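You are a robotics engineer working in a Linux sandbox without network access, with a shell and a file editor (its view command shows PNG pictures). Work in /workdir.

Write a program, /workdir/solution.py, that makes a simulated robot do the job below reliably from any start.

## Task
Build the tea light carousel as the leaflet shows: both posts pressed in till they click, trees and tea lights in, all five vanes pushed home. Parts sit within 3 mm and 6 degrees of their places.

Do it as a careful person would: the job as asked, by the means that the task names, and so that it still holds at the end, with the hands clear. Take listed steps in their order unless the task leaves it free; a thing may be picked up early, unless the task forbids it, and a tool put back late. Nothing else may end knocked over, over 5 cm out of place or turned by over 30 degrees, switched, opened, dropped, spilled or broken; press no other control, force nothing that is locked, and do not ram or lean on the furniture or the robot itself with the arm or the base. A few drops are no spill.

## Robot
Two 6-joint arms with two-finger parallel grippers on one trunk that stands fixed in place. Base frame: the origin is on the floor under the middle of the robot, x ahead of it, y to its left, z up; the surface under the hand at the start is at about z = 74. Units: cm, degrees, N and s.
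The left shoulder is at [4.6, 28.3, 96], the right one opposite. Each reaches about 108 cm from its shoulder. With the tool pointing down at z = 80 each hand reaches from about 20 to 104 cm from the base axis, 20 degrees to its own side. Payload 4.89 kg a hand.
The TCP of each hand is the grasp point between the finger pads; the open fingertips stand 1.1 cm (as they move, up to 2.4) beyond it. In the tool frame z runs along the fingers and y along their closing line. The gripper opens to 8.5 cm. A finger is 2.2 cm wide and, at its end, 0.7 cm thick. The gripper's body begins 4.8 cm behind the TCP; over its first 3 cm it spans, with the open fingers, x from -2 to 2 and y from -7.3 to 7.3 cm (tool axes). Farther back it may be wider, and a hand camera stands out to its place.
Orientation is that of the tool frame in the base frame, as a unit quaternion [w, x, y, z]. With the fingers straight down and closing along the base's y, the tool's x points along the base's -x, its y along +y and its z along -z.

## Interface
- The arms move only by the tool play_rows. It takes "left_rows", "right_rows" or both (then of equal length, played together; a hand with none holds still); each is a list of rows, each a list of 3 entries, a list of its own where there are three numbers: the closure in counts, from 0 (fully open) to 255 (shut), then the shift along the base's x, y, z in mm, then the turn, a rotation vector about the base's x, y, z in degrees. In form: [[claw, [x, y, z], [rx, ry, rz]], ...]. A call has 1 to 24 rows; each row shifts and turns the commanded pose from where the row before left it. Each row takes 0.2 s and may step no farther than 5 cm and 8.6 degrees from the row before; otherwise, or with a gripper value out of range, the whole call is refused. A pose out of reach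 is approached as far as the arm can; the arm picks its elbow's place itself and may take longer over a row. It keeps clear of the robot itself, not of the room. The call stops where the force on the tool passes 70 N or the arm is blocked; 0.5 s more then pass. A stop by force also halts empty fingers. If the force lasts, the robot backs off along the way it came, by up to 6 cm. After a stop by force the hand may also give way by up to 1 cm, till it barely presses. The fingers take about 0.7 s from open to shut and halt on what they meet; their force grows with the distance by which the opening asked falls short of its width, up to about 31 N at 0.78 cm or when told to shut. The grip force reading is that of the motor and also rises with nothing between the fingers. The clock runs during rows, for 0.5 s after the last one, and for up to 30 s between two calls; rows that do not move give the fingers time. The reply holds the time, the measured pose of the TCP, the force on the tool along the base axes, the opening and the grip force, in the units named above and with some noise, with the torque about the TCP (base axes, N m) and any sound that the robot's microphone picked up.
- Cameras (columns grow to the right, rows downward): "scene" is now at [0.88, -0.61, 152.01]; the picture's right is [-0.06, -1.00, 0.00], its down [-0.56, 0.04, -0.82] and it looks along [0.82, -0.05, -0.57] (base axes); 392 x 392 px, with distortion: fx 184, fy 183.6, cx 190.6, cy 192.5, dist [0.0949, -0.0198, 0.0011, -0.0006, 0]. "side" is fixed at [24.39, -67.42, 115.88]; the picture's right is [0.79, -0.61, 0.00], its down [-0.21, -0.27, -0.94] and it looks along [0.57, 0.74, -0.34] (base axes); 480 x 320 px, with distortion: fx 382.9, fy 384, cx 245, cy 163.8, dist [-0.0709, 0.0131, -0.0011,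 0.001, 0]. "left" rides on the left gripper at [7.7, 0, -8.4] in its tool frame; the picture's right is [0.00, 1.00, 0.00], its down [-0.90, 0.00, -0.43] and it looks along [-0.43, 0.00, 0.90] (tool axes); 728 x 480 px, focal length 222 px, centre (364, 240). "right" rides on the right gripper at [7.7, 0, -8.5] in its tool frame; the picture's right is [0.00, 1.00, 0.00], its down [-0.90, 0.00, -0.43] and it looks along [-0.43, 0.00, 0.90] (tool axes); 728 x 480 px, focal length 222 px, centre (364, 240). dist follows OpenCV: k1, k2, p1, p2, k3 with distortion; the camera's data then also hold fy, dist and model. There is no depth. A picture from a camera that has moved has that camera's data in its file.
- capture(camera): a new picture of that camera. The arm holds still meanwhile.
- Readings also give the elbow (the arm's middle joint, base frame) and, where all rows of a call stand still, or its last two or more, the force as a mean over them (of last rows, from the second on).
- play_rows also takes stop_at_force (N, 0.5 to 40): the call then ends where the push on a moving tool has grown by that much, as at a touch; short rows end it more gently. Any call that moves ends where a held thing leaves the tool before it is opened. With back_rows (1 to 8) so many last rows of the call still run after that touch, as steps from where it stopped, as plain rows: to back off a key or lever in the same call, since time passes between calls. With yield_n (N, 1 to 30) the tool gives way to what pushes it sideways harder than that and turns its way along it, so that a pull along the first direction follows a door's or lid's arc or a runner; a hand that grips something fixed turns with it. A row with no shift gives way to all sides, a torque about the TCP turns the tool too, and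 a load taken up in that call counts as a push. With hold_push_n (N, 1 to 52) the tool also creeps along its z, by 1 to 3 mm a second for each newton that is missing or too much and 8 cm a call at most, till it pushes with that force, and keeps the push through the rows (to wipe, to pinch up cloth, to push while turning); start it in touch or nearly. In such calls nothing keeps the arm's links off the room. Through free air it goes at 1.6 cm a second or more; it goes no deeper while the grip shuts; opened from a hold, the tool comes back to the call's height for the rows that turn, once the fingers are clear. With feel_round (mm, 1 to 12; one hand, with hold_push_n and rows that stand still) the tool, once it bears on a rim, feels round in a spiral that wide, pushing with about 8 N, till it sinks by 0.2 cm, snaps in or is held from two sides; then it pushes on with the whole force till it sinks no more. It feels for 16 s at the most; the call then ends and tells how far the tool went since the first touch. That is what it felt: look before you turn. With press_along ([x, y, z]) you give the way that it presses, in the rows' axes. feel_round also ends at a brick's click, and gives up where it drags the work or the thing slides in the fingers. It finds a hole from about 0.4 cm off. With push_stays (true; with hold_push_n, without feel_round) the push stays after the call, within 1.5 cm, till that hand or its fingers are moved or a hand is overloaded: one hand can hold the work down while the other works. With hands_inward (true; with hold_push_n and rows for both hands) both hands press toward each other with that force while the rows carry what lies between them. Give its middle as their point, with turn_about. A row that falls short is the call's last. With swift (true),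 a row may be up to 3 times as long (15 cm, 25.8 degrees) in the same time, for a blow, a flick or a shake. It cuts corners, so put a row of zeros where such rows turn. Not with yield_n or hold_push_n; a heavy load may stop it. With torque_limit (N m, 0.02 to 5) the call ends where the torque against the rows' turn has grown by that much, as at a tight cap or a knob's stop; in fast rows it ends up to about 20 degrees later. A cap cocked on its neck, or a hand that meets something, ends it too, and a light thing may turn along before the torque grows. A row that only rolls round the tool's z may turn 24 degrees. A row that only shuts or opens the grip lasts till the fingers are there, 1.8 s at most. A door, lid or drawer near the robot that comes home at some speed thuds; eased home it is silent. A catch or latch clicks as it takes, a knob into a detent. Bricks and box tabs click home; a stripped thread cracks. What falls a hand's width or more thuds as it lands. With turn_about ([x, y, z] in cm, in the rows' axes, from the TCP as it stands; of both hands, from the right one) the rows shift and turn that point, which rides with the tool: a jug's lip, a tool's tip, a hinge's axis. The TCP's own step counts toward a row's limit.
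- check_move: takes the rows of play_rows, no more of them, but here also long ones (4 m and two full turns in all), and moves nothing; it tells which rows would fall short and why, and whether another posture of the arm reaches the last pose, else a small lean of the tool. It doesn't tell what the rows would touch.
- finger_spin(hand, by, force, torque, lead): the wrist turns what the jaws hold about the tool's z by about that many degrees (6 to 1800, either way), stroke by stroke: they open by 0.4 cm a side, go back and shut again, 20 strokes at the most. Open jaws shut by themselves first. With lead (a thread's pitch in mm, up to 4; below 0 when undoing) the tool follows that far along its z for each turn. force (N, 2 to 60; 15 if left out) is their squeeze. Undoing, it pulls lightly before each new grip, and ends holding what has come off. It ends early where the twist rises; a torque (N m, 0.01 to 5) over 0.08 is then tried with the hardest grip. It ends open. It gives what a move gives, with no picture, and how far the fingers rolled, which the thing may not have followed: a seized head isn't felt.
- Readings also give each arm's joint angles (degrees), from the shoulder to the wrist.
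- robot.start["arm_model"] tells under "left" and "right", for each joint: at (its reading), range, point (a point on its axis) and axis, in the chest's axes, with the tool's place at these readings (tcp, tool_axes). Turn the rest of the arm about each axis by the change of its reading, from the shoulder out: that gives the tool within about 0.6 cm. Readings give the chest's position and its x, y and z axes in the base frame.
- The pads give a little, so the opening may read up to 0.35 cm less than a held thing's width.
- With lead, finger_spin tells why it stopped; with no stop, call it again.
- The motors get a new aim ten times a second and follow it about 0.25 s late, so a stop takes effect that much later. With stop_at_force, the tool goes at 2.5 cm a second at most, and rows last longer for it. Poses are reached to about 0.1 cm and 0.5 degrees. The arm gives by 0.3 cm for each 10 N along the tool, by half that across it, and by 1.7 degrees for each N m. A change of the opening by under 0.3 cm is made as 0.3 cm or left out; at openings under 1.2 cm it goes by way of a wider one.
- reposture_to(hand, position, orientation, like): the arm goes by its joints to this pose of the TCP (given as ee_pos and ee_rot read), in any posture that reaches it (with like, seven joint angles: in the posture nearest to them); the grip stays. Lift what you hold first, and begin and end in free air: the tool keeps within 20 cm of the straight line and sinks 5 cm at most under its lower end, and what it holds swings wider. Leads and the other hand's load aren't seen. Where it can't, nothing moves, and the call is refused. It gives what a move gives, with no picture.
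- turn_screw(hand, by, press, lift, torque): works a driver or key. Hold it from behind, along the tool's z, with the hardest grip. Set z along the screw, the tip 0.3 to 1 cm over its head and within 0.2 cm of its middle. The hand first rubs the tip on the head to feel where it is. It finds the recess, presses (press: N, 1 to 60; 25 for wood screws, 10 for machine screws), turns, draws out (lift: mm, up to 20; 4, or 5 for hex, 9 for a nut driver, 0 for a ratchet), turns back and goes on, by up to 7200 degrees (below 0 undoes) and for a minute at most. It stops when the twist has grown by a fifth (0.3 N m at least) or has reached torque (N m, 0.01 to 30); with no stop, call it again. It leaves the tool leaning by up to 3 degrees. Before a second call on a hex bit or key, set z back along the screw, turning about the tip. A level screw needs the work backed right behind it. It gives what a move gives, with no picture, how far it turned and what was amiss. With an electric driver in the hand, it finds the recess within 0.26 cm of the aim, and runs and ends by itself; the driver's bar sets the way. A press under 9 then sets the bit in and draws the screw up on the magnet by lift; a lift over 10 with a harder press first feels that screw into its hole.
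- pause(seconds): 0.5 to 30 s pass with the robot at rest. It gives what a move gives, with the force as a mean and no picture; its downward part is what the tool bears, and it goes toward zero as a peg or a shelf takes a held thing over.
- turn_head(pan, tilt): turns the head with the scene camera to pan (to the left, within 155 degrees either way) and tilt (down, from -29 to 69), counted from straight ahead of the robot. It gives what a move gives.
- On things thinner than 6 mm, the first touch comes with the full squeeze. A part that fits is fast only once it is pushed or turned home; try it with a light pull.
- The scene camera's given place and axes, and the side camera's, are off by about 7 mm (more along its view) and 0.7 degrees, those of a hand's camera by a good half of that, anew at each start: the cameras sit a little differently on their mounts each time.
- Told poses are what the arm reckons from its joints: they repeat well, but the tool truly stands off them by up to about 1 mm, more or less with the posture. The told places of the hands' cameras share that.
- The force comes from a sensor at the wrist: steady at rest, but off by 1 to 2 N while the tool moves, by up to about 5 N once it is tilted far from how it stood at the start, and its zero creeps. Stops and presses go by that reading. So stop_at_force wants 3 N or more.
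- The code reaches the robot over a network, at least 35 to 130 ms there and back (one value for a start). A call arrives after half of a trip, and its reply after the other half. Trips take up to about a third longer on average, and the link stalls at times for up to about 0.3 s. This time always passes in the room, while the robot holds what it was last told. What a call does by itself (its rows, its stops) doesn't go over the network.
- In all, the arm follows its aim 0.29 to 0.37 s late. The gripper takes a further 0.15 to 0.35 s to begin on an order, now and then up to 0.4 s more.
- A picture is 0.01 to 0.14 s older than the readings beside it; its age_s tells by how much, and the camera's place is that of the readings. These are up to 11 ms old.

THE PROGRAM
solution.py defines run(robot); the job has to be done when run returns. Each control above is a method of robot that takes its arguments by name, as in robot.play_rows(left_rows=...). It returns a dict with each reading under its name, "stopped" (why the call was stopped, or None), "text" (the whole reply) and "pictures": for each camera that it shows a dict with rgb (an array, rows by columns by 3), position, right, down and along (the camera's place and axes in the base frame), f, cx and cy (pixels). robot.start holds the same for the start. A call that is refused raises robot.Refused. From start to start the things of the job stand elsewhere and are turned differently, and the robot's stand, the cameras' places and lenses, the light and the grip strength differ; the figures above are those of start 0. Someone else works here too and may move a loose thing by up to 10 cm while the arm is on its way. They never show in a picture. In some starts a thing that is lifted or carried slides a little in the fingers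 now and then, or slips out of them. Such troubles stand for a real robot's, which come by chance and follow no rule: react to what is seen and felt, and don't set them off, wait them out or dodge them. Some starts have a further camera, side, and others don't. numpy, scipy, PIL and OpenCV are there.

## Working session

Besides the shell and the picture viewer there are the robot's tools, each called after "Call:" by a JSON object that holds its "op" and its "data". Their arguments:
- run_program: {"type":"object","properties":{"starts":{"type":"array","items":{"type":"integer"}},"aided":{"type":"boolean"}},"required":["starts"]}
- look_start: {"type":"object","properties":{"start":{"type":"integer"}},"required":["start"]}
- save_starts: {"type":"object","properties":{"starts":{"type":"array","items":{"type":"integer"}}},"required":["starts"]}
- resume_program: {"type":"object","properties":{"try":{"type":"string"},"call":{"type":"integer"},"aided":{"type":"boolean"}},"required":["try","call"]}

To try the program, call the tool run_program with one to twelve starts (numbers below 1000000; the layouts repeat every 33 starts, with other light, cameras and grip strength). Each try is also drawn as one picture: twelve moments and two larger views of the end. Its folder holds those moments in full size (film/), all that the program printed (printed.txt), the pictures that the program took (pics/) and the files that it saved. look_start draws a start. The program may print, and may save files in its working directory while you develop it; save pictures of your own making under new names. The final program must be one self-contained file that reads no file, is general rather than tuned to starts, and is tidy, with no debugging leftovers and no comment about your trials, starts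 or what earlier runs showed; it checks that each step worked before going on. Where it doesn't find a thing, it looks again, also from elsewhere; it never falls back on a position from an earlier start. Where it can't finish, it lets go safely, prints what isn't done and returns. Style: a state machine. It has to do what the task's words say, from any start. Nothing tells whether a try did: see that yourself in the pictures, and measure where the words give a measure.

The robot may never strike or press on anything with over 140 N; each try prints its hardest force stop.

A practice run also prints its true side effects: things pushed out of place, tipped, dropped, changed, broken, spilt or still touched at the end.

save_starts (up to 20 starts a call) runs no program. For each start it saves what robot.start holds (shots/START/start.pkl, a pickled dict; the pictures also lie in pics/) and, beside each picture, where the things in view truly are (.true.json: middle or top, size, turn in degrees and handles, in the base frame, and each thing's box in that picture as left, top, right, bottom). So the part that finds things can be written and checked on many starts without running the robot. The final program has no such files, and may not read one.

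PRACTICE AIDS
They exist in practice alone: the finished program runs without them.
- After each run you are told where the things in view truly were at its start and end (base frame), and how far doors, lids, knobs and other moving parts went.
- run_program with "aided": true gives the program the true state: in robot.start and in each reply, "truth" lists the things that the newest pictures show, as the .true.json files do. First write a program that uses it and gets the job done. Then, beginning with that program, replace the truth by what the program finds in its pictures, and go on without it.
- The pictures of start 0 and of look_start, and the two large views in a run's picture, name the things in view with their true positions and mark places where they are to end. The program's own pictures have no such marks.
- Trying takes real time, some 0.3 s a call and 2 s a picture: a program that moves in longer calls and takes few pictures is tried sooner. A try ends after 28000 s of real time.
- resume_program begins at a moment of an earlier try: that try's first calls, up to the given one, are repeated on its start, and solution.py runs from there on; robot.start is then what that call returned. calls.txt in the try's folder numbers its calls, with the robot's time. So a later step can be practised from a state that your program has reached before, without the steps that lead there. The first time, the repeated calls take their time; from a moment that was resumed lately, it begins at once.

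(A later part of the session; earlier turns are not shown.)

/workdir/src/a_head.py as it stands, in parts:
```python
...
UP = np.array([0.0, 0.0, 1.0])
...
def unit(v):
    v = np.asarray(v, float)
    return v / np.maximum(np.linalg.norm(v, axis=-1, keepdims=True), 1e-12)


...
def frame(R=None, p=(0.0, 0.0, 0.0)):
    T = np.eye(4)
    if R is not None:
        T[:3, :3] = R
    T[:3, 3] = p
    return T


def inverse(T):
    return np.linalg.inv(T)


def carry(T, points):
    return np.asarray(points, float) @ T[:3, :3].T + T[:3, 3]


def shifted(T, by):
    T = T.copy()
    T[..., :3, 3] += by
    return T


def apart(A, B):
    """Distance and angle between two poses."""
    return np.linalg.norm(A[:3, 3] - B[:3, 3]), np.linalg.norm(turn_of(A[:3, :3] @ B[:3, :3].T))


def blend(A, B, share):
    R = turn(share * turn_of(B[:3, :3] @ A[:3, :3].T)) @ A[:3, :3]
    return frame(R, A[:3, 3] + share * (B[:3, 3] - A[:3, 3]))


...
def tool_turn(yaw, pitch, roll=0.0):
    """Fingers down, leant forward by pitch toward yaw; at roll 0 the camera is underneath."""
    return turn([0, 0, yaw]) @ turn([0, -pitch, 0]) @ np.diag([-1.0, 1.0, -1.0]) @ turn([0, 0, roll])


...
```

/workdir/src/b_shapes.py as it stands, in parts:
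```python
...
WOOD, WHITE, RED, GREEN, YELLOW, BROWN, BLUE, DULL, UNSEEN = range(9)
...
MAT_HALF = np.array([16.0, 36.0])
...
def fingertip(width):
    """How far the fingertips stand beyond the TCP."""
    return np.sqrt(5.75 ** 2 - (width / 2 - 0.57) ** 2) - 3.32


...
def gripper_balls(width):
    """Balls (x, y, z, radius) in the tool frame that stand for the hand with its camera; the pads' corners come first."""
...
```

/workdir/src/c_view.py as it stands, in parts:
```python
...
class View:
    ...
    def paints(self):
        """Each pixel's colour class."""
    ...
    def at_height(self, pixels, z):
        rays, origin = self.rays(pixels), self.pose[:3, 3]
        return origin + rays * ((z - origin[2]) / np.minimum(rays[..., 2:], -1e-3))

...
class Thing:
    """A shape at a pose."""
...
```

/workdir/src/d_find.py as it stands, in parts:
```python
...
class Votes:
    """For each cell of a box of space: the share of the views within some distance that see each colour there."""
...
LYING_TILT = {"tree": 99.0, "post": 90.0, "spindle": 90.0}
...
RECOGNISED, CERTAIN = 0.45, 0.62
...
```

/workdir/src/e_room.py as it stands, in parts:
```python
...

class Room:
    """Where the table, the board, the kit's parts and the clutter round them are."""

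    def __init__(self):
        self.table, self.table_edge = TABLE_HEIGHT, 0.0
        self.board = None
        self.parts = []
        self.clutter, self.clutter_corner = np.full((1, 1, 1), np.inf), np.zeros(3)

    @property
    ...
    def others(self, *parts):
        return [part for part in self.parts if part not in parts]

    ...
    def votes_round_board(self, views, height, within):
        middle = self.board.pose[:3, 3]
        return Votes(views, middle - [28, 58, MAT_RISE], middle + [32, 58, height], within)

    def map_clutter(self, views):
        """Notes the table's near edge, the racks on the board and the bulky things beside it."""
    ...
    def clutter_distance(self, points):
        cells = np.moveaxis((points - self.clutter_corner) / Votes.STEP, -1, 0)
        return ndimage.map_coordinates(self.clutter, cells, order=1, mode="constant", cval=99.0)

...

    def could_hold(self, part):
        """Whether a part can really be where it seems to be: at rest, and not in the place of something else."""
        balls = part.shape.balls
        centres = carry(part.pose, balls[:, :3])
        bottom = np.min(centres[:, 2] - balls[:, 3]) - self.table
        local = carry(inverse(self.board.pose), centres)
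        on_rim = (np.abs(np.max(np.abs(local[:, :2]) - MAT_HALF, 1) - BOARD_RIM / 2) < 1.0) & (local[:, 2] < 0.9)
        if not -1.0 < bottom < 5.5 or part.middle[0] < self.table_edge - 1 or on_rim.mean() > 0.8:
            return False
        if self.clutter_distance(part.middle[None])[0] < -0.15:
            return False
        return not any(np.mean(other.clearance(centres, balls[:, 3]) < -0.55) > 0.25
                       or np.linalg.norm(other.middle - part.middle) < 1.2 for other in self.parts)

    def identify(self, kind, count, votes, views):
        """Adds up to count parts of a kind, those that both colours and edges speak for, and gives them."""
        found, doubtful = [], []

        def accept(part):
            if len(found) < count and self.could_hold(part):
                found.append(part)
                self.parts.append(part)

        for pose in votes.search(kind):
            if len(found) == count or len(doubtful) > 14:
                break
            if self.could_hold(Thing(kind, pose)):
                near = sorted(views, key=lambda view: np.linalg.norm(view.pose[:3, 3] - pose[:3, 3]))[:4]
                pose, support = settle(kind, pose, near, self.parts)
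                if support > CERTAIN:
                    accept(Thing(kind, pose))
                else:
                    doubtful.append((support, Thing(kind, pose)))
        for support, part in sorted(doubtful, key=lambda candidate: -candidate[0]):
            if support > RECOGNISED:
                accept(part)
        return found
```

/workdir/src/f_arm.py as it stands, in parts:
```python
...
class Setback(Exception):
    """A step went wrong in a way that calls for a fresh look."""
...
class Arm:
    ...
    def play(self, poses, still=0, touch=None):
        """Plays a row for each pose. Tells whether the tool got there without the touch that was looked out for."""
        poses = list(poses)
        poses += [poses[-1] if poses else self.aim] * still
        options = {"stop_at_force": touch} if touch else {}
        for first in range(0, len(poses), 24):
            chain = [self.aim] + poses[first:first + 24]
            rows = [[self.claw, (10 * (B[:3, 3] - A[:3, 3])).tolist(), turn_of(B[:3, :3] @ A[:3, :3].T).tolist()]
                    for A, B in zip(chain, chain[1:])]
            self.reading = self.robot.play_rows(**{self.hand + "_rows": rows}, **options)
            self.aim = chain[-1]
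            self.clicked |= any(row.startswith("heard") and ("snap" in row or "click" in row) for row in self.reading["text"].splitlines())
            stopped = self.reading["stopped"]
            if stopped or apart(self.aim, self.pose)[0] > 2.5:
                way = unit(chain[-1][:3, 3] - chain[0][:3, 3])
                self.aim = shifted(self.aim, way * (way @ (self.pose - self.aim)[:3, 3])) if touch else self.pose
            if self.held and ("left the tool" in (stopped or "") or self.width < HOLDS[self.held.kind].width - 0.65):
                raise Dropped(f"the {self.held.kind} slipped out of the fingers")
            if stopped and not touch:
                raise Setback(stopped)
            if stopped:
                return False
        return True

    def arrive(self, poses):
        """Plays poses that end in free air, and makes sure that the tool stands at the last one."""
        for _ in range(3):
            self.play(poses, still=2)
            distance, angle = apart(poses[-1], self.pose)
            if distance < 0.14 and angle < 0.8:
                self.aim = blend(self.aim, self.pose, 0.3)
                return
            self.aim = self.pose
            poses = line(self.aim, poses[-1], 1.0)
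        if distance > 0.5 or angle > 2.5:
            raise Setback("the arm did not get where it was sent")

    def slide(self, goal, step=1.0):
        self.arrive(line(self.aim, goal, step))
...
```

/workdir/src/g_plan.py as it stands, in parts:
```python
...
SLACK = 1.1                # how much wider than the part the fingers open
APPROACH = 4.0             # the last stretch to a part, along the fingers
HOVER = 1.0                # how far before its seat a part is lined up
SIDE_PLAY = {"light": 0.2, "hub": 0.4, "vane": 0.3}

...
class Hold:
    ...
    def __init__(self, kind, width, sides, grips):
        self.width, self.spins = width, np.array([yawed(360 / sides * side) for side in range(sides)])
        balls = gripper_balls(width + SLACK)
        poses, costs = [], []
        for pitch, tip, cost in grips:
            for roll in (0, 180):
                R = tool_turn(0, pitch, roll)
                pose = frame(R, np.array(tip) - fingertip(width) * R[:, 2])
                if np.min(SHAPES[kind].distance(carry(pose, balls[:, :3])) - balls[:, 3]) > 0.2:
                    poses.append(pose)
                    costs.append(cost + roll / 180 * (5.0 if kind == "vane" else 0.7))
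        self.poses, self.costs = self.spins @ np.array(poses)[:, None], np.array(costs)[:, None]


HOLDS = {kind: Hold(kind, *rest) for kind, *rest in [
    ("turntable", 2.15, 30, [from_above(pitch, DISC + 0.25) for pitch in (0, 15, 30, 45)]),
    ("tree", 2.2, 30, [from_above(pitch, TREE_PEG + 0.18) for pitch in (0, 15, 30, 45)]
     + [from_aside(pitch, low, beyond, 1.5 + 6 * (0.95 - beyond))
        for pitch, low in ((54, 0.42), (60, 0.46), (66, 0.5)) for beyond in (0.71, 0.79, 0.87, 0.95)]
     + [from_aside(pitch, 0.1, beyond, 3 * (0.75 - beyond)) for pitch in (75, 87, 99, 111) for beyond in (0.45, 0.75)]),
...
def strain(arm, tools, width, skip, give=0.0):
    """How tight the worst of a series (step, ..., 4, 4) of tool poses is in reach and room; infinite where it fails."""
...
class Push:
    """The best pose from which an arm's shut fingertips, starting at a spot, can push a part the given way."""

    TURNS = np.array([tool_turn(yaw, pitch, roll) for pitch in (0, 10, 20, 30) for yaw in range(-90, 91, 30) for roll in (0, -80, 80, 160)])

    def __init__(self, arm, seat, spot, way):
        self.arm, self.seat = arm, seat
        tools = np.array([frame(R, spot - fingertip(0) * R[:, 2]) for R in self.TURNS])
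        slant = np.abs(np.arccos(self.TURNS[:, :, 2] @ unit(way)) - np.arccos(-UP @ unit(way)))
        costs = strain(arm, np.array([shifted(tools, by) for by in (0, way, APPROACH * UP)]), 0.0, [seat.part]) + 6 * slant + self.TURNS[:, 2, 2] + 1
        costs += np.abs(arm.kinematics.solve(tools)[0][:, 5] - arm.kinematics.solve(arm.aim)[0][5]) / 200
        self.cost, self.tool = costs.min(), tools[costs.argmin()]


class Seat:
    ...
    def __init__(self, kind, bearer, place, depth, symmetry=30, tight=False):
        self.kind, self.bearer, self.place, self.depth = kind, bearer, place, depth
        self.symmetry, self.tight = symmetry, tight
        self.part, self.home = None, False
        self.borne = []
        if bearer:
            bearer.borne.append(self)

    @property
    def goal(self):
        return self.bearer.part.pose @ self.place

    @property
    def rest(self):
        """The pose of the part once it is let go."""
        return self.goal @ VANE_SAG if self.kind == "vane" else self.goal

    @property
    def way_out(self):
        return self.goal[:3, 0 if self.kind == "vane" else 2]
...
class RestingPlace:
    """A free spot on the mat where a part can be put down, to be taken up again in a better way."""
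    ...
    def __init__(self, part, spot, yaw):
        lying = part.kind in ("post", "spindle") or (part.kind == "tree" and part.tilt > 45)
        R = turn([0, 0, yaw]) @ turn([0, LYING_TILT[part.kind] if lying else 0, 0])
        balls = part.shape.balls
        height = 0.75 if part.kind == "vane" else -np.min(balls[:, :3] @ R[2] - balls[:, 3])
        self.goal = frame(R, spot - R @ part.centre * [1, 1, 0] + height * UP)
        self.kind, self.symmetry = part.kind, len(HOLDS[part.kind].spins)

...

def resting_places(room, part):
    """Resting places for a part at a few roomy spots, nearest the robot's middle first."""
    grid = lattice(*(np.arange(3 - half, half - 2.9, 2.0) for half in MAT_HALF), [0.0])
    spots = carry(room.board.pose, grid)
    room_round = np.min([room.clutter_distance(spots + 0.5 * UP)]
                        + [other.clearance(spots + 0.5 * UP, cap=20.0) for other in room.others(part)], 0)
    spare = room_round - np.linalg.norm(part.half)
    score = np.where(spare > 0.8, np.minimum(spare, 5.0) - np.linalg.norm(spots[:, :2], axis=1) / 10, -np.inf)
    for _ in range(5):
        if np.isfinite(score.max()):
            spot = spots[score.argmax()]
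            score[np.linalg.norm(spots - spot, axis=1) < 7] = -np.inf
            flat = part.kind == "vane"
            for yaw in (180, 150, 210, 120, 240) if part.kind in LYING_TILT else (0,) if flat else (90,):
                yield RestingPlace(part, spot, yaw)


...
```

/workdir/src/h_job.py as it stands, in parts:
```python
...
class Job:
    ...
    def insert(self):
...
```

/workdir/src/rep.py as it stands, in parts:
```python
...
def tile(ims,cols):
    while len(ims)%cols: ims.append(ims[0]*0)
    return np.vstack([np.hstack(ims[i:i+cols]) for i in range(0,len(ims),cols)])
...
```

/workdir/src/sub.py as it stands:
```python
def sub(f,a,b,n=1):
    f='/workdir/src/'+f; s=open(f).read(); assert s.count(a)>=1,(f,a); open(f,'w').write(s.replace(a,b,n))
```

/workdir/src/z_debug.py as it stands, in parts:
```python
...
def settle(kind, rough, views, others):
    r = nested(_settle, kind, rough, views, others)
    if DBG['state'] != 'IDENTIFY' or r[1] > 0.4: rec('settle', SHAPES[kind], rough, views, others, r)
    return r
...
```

```bash
cd /workdir/src && cp -r /workdir/src /workdir/src_bak7 && cat > /tmp/p1.py <<'E'
import sys; sys.path.insert(0,'/workdir/src')
from sub import sub
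# ---- the arm
sub('f_arm.py','''            if self.held and ("left the tool" in (stopped or "") or self.width < HOLDS[self.held.kind].width - 0.65):''',
'''            if self.held and ("left the tool" in (stopped or "") or self.width < HOLDS[self.held.kind].least):''')
sub('f_arm.py','''    def arrive(self, poses):
        """Plays poses that end in free air, and makes sure that the tool stands at the last one."""
        for _ in range(3):
            self.play(poses, still=2)
            distance, angle = apart(poses[-1], self.pose)
            if distance < 0.14 and angle < 0.8:
                self.aim = blend(self.aim, self.pose, 0.3)
                return
''','''    def arrive(self, poses, touch=None):
        """Like play, for poses that end in free air: it makes sure that the tool stands at the last one."""
        for _ in range(3):
            if not self.play(poses, still=2, touch=touch):
                return False
            distance, angle = apart(poses[-1], self.pose)
            if distance < 0.14 and angle < 0.8:
                self.aim = blend(self.aim, self.pose, 0.3)
                break
''')
sub('f_arm.py','''            raise Setback("the arm did not get where it was sent")
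''','''            raise Setback("the arm did not get where it was sent")
        return True
''')
# ---- grasps
sub('g_plan.py','''SIDE_PLAY = {''','''CUP_SQUEEZE = 0.38         # a tea light's thin cup gets only this much, for about 8 N
SIDE_PLAY = {''')
sub('g_plan.py','''        balls = gripper_balls(width + SLACK)
        poses, costs = [], []''','''        self.closed = width - CUP_SQUEEZE if kind == "light" else 0.0
        self.least = max(width - 0.55, self.closed + 0.1)
        balls = gripper_balls(width + SLACK)
        poses, costs = [], []''')
sub('g_plan.py','''    """The best pose from which an arm's shut fingertips, starting at a spot, can push a part the given way."""
''','''    """The best pose from which an arm's shut fingertips, starting at a spot, can push a part the given way.

    A vane jams unless it is pushed along its middle, so it is met with one edge of the fingers.
    """
''')
sub('g_plan.py','''    TURNS = np.array([tool_turn(yaw, pitch, roll) for pitch in (0, 10, 20, 30) for yaw in range(-90, 91, 30) for roll in (0, -80, 80, 160)])
''','''    TURNS = np.array([tool_turn(yaw, pitch, roll) for pitch in (0, 10, 20, 30)
                      for yaw in range(-90, 91, 30) for roll in range(-80, 100, 20)])
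    EDGES = gripper_balls(0)[:8, :3][np.abs(gripper_balls(0)[:8, 1]) > 0] - 0.75 * UP
''')
sub('g_plan.py','''        tools = np.array([frame(R, spot - fingertip(0) * R[:, 2]) for R in self.TURNS])
        slant = np.abs(np.arccos(self.TURNS[:, :, 2] @ unit(way)) - np.arccos(-UP @ unit(way)))
        costs = strain(arm, np.array([shifted(tools, by) for by in (0, way, APPROACH * UP)]), 0.0, [seat.part]) + 6 * slant + self.TURNS[:, 2, 2] + 1
''','''        ways = unit(way) @ self.TURNS
        costs = 6 * np.abs(np.arccos(ways[:, 2]) - np.arccos(-UP @ unit(way))) + self.TURNS[:, 2, 2] + 1
        contacts = np.tile(fingertip(0) * UP, (len(ways), 1))
        if seat.kind == "vane":
            contacts = self.EDGES[np.argmax(ways @ self.EDGES.T, 1)]
            costs += np.abs(np.degrees(np.arctan2(np.abs(ways[:, 1]), np.abs(ways[:, 0]))) - 35) ** 2 / 150
        tools = np.array([frame(R, spot - R @ contact) for R, contact in zip(self.TURNS, contacts)])
        costs += strain(arm, np.array([shifted(tools, by) for by in (0, way, APPROACH * UP)]), 0.0, [seat.part])
''')
sub('g_plan.py','''        height = 0.75 if part.kind == "vane" else -np.min(balls[:, :3] @ R[2] - balls[:, 3])
''','''        height = {"vane": 0.75, "post": 1.5, "spindle": 1.5}.get(part.kind, -np.min(balls[:, :3] @ R[2] - balls[:, 3]))
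''')
sub('g_plan.py','''def resting_places(room, part):
    """Resting places for a part at a few roomy spots, nearest the robot's middle first."""
''','''def roomy_spots(room, part):
    """A few spots on the mat that have room for a part, nearest the robot's middle first."""
''')
sub('g_plan.py','''            flat = part.kind == "vane"
            for yaw in (180, 150, 210, 120, 240) if part.kind in LYING_TILT else (0,) if flat else (90,):
                yield RestingPlace(part, spot, yaw)
''','''            yield spot


def resting_places(room, part):
    yaws = (180, 150, 210, 120, 240) if part.kind in LYING_TILT else (0,) if part.kind == "vane" else (90,)
    return (RestingPlace(part, spot, yaw) for spot in roomy_spots(room, part) for yaw in yaws)
''')
# ---- the room
sub('c_view.py','''    @property
    def pose(self):
        return self.tool @ self.eye.mount
''','''    def overlook_rim(self, board):
        """Keeps the board's wooden rim from passing for a part."""
        rows, columns = np.nonzero(self.paints == WOOD)
        spots = carry(inverse(board.pose), self.at_height(np.column_stack([columns, rows]), board.pose[2, 3]))
        rim = np.abs(np.max(np.abs(spots[:, :2]) - MAT_HALF, 1) - 0.75) < 1.3
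        self.paints[rows[rim], columns[rim]] = DULL

    @property
    def pose(self):
        return self.tool @ self.eye.mount
''')
sub('e_room.py','''        middle = self.board.pose[:3, 3]
        return Votes(''','''        middle = self.board.pose[:3, 3]
        for view in views:
            view.overlook_rim(self.board)
        return Votes(''')
sub('e_room.py','''        self.parts = []
        self.clutter,''','''        self.parts = []
        self.phantoms = []    # what a close look has shown to be no part
        self.clutter,''')
sub('e_room.py','''    def could_hold(self, part):''','''    def settle(self, part, views):
        """Fits a loose part to the views, and gives the share of its edges that are seen."""
        pose, support = settle(part.kind, part.pose, views, self.others(part))
        if part.kind == "spindle" and pose[2, 2] > 0.9 and pose[2, 3] < self.mat + 2.8:
            pose = shifted(pose, (self.mat - pose[2, 3]) * pose[:3, 2] / pose[2, 2])    # the rack hides its foot
        part.pose = pose
        return support

    def could_hold(self, part):''')
sub('e_room.py','''        if self.clutter_distance(part.middle[None])[0] < -0.15:
            return False
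''','''        if self.clutter_distance(part.middle[None])[0] < -0.15:
            return False
        if any(other.kind == part.kind and np.linalg.norm(other.middle - part.middle) < 2.5 for other in self.phantoms):
            return False
''')
sub('e_room.py','''            if self.could_hold(Thing(kind, pose)):
                near = sorted(views, key=lambda view: np.linalg.norm(view.pose[:3, 3] - pose[:3, 3]))[:4]
                pose, support = settle(kind, pose, near, self.parts)
                if support > CERTAIN:
                    accept(Thing(kind, pose))
                else:
                    doubtful.append((support, Thing(kind, pose)))
''','''            part = Thing(kind, pose)
            if self.could_hold(part):
                middle = part.middle
                support = self.settle(part, nearest(views, middle)) * (np.linalg.norm(part.middle - middle) < 3.5)
                if support > CERTAIN:
                    accept(part)
                else:
                    doubtful.append((support, part))
''')
sub('e_room.py','''class Room:''','''def nearest(views, spot):
    return sorted(views, key=lambda view: np.linalg.norm(view.pose[:3, 3] - spot))[:4]


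class Room:''')
E
python3 /tmp/p1.py; cat sub.py; cat t_find.py
```

```text
def sub(f,a,b,n=1):
    f='/workdir/src/'+f; s=open(f).read(); assert s.count(a)>=1,(f,a); open(f,'w').write(s.replace(a,b,n))
exec(open('/workdir/src/dev.py').read())
N=dict(base=1,turntable=1,bridge=1,hub=1,vane=5,tree=2,light=2,post=2,spindle=1)
for s in map(int,sys.argv[2:]):
    eyes,V,tr=load(s,cal=int(sys.argv[1])); vs=[v for n,v in V.items() if n[0]=='s']
    t=time.time(); room=Room(); ok=room.find_board(vs); votes=room.votes_round_board(vs,19,46); room.map_clutter(vs)
    out='%d board %s yaw %.1f edge %.1f %.1fs:'%(s,(room.board.pose[:2,3]-[80.4,0]-BOARD[s]).round(2),heading(room.board.pose[:3,0]),room.table_edge-room.board.pose[0,3],time.time()-t)
    for k in N:
        f=room.identify(k,N[k],votes,vs); out+=' '+k[:3]
        for p in f:
            m=p.middle; c=[x for x in tr if k in x['name'] and np.linalg.norm(m-x['centre'])<2.5]
            out+=' %.1f'%np.linalg.norm(m-c[0]['centre'])+(' t%.0f/%d'%(p.tilt,c[0]['tilt']) if abs(p.tilt-c[0]['tilt'])>5 else '') if c else ' GHOST'+str(m.round().astype(int))
        if len(f)<N[k]: out+=' MISSING'
    print(out,'%.0fs'%(time.time()-t))
    h=(room.clutter<0).sum(2)*0.4; cv2.imwrite('/workdir/v/clut%d.png'%s,cv2.resize(cv2.applyColorMap(np.clip(h*20,0,255).astype(np.uint8),cv2.COLORMAP_TURBO)[::-1,::-1],None,fx=1.2,fy=1.2,interpolation=0))
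    if int(sys.argv[1]): pickle.dump((room.table_edge,room.board.pose,room.clutter,room.clutter_corner,[(p.kind,p.pose) for p in room.parts]),open('/workdir/v/room%d.pkl'%s,'wb'))
```

```bash
cd /workdir/src && ls -la && cat mk.sh && wc -l [a-h]_*.py z_debug.py
```

```text
total 344
drwxr-xr-x  2 agent agent  4096 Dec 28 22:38 .
drwxr-xr-x 10 agent agent  4096 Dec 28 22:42 ..
-rw-r--r--  1 agent agent  6253 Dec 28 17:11 a_head.py
-rw-r--r--  1 agent agent 15921 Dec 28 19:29 b_shapes.py
-rw-r--r--  1 agent agent 13576 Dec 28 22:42 c_view.py
-rw-r--r--  1 agent agent  8824 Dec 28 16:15 d_find.py
-rw-r--r--  1 agent agent  4409 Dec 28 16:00 dev.py
-rw-r--r--  1 agent agent  1081 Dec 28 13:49 e1.py
-rw-r--r--  1 agent agent  1395 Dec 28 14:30 e2.py
-rw-r--r--  1 agent agent   817 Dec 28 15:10 e3.py
-rw-r--r--  1 agent agent   816 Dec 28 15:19 e4.py
-rw-r--r--  1 agent agent  1016 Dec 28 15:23 e5.py
-rw-r--r--  1 agent agent  1775 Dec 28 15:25 e6.py
-rw-r--r--  1 agent agent   436 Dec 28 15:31 e7.py
-rw-r--r--  1 agent agent  1127 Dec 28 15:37 e8.py
-rw-r--r--  1 agent agent  1302 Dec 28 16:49 e9.py
-rw-r--r--  1 agent agent  7447 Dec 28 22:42 e_room.py
-rw-r--r--  1 agent agent 11945 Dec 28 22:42 f_arm.py
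-rw-r--r--  1 agent agent 13374 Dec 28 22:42 g_plan.py
-rw-r--r--  1 agent agent   962 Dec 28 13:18 geo.py
-rw-r--r--  1 agent agent 27933 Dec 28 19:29 h_job.py
-rw-r--r--  1 agent agent   364 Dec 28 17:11 lg.sh
-rw-r--r--  1 agent agent   302 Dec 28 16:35 mk.sh
-rw-r--r--  1 agent agent   866 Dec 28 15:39 mont.py
-rw-r--r--  1 agent agent   277 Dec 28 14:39 pr.sh
-rw-r--r--  1 agent agent  1400 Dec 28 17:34 rep.py
-rw-r--r--  1 agent agent   373 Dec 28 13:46 show.py
-rw-r--r--  1 agent agent   127 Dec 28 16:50 sub.py
-rw-r--r--  1 agent agent  1727 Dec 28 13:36 t1.py
-rw-r--r--  1 agent agent  1503 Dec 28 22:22 t_al.py
-rw-r--r--  1 agent agent  1473 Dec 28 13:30 t_cal.py
-rw-r--r--  1 agent agent  1401 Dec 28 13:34 t_cal2.py
-rw-r--r--  1 agent agent   497 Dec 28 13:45 t_cal3.py
-rw-r--r--  1 agent agent  2915 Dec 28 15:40 t_col.py
-rw-r--r--  1 agent agent  1376 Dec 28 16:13 t_find.py
-rw-r--r--  1 agent agent  3180 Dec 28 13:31 t_geo.py
-rw-r--r--  1 agent agent   950 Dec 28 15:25 t_hub2.py
-rw-r--r--  1 agent agent  1734 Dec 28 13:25 t_ik.py
-rw-r--r--  1 agent agent   462 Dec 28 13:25 t_ik2.py
-rw-r--r--  1 agent agent   949 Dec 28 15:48 t_lay.py
-rw-r--r--  1 agent agent  1280 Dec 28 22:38 t_out.py
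-rw-r--r--  1 agent agent  3505 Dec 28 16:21 t_plan.py
-rw-r--r--  1 agent agent   833 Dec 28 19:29 t_push.py
-rw-r--r--  1 agent agent   820 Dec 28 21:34 t_rad.py
-rw-r--r--  1 agent agent   438 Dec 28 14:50 t_reach.py
-rw-r--r--  1 agent agent   641 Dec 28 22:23 t_short.py
-rw-r--r--  1 agent agent  1207 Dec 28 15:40 t_survey.py
-rw-r--r--  1 agent agent  1073 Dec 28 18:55 t_tilt.py
-rw-r--r--  1 agent agent   302 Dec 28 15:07 t_vane.py
-rw-r--r--  1 agent agent   759 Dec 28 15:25 t_vane2.py
-rw-r--r--  1 agent agent   539 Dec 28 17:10 t_x.py
-rw-r--r--  1 agent agent  1001 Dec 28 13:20 x2.py
-rw-r--r--  1 agent agent  1527 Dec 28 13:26 x3.py
-rw-r--r--  1 agent agent  1161 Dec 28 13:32 x4.py
-rw-r--r--  1 agent agent  1912 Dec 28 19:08 x5.py
-rw-r--r--  1 agent agent   525 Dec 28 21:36 x6.py
-rw-r--r--  1 agent agent   824 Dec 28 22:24 x7.py
-rw-r--r--  1 agent agent  2489 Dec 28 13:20 x_lib.py
-rw-r--r--  1 agent agent  2788 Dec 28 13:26 x_lib2.py
-rw-r--r--  1 agent agent  8204 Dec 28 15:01 x_lib3.py
-rw-r--r--  1 agent agent  6651 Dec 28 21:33 z_debug.py
cd /workdir/src; cat {a_head,b_shapes,c_view,d_find,e_room,f_arm,g_plan,h_job}.py > ../solution.py
if [ "$1" != final ]; then cat z_debug.py >> ../solution.py; [ -n "$1" ] && sed -i "s/^RESUME = None/RESUME = ('$1', $2)/" ../solution.py; fi
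python3 -m py_compile ../solution.py && wc -l ../solution.py
   164 a_head.py
   304 b_shapes.py
   276 c_view.py
   148 d_find.py
   143 e_room.py
   245 f_arm.py
   263 g_plan.py
   572 h_job.py
    85 z_debug.py
  2200 total
```

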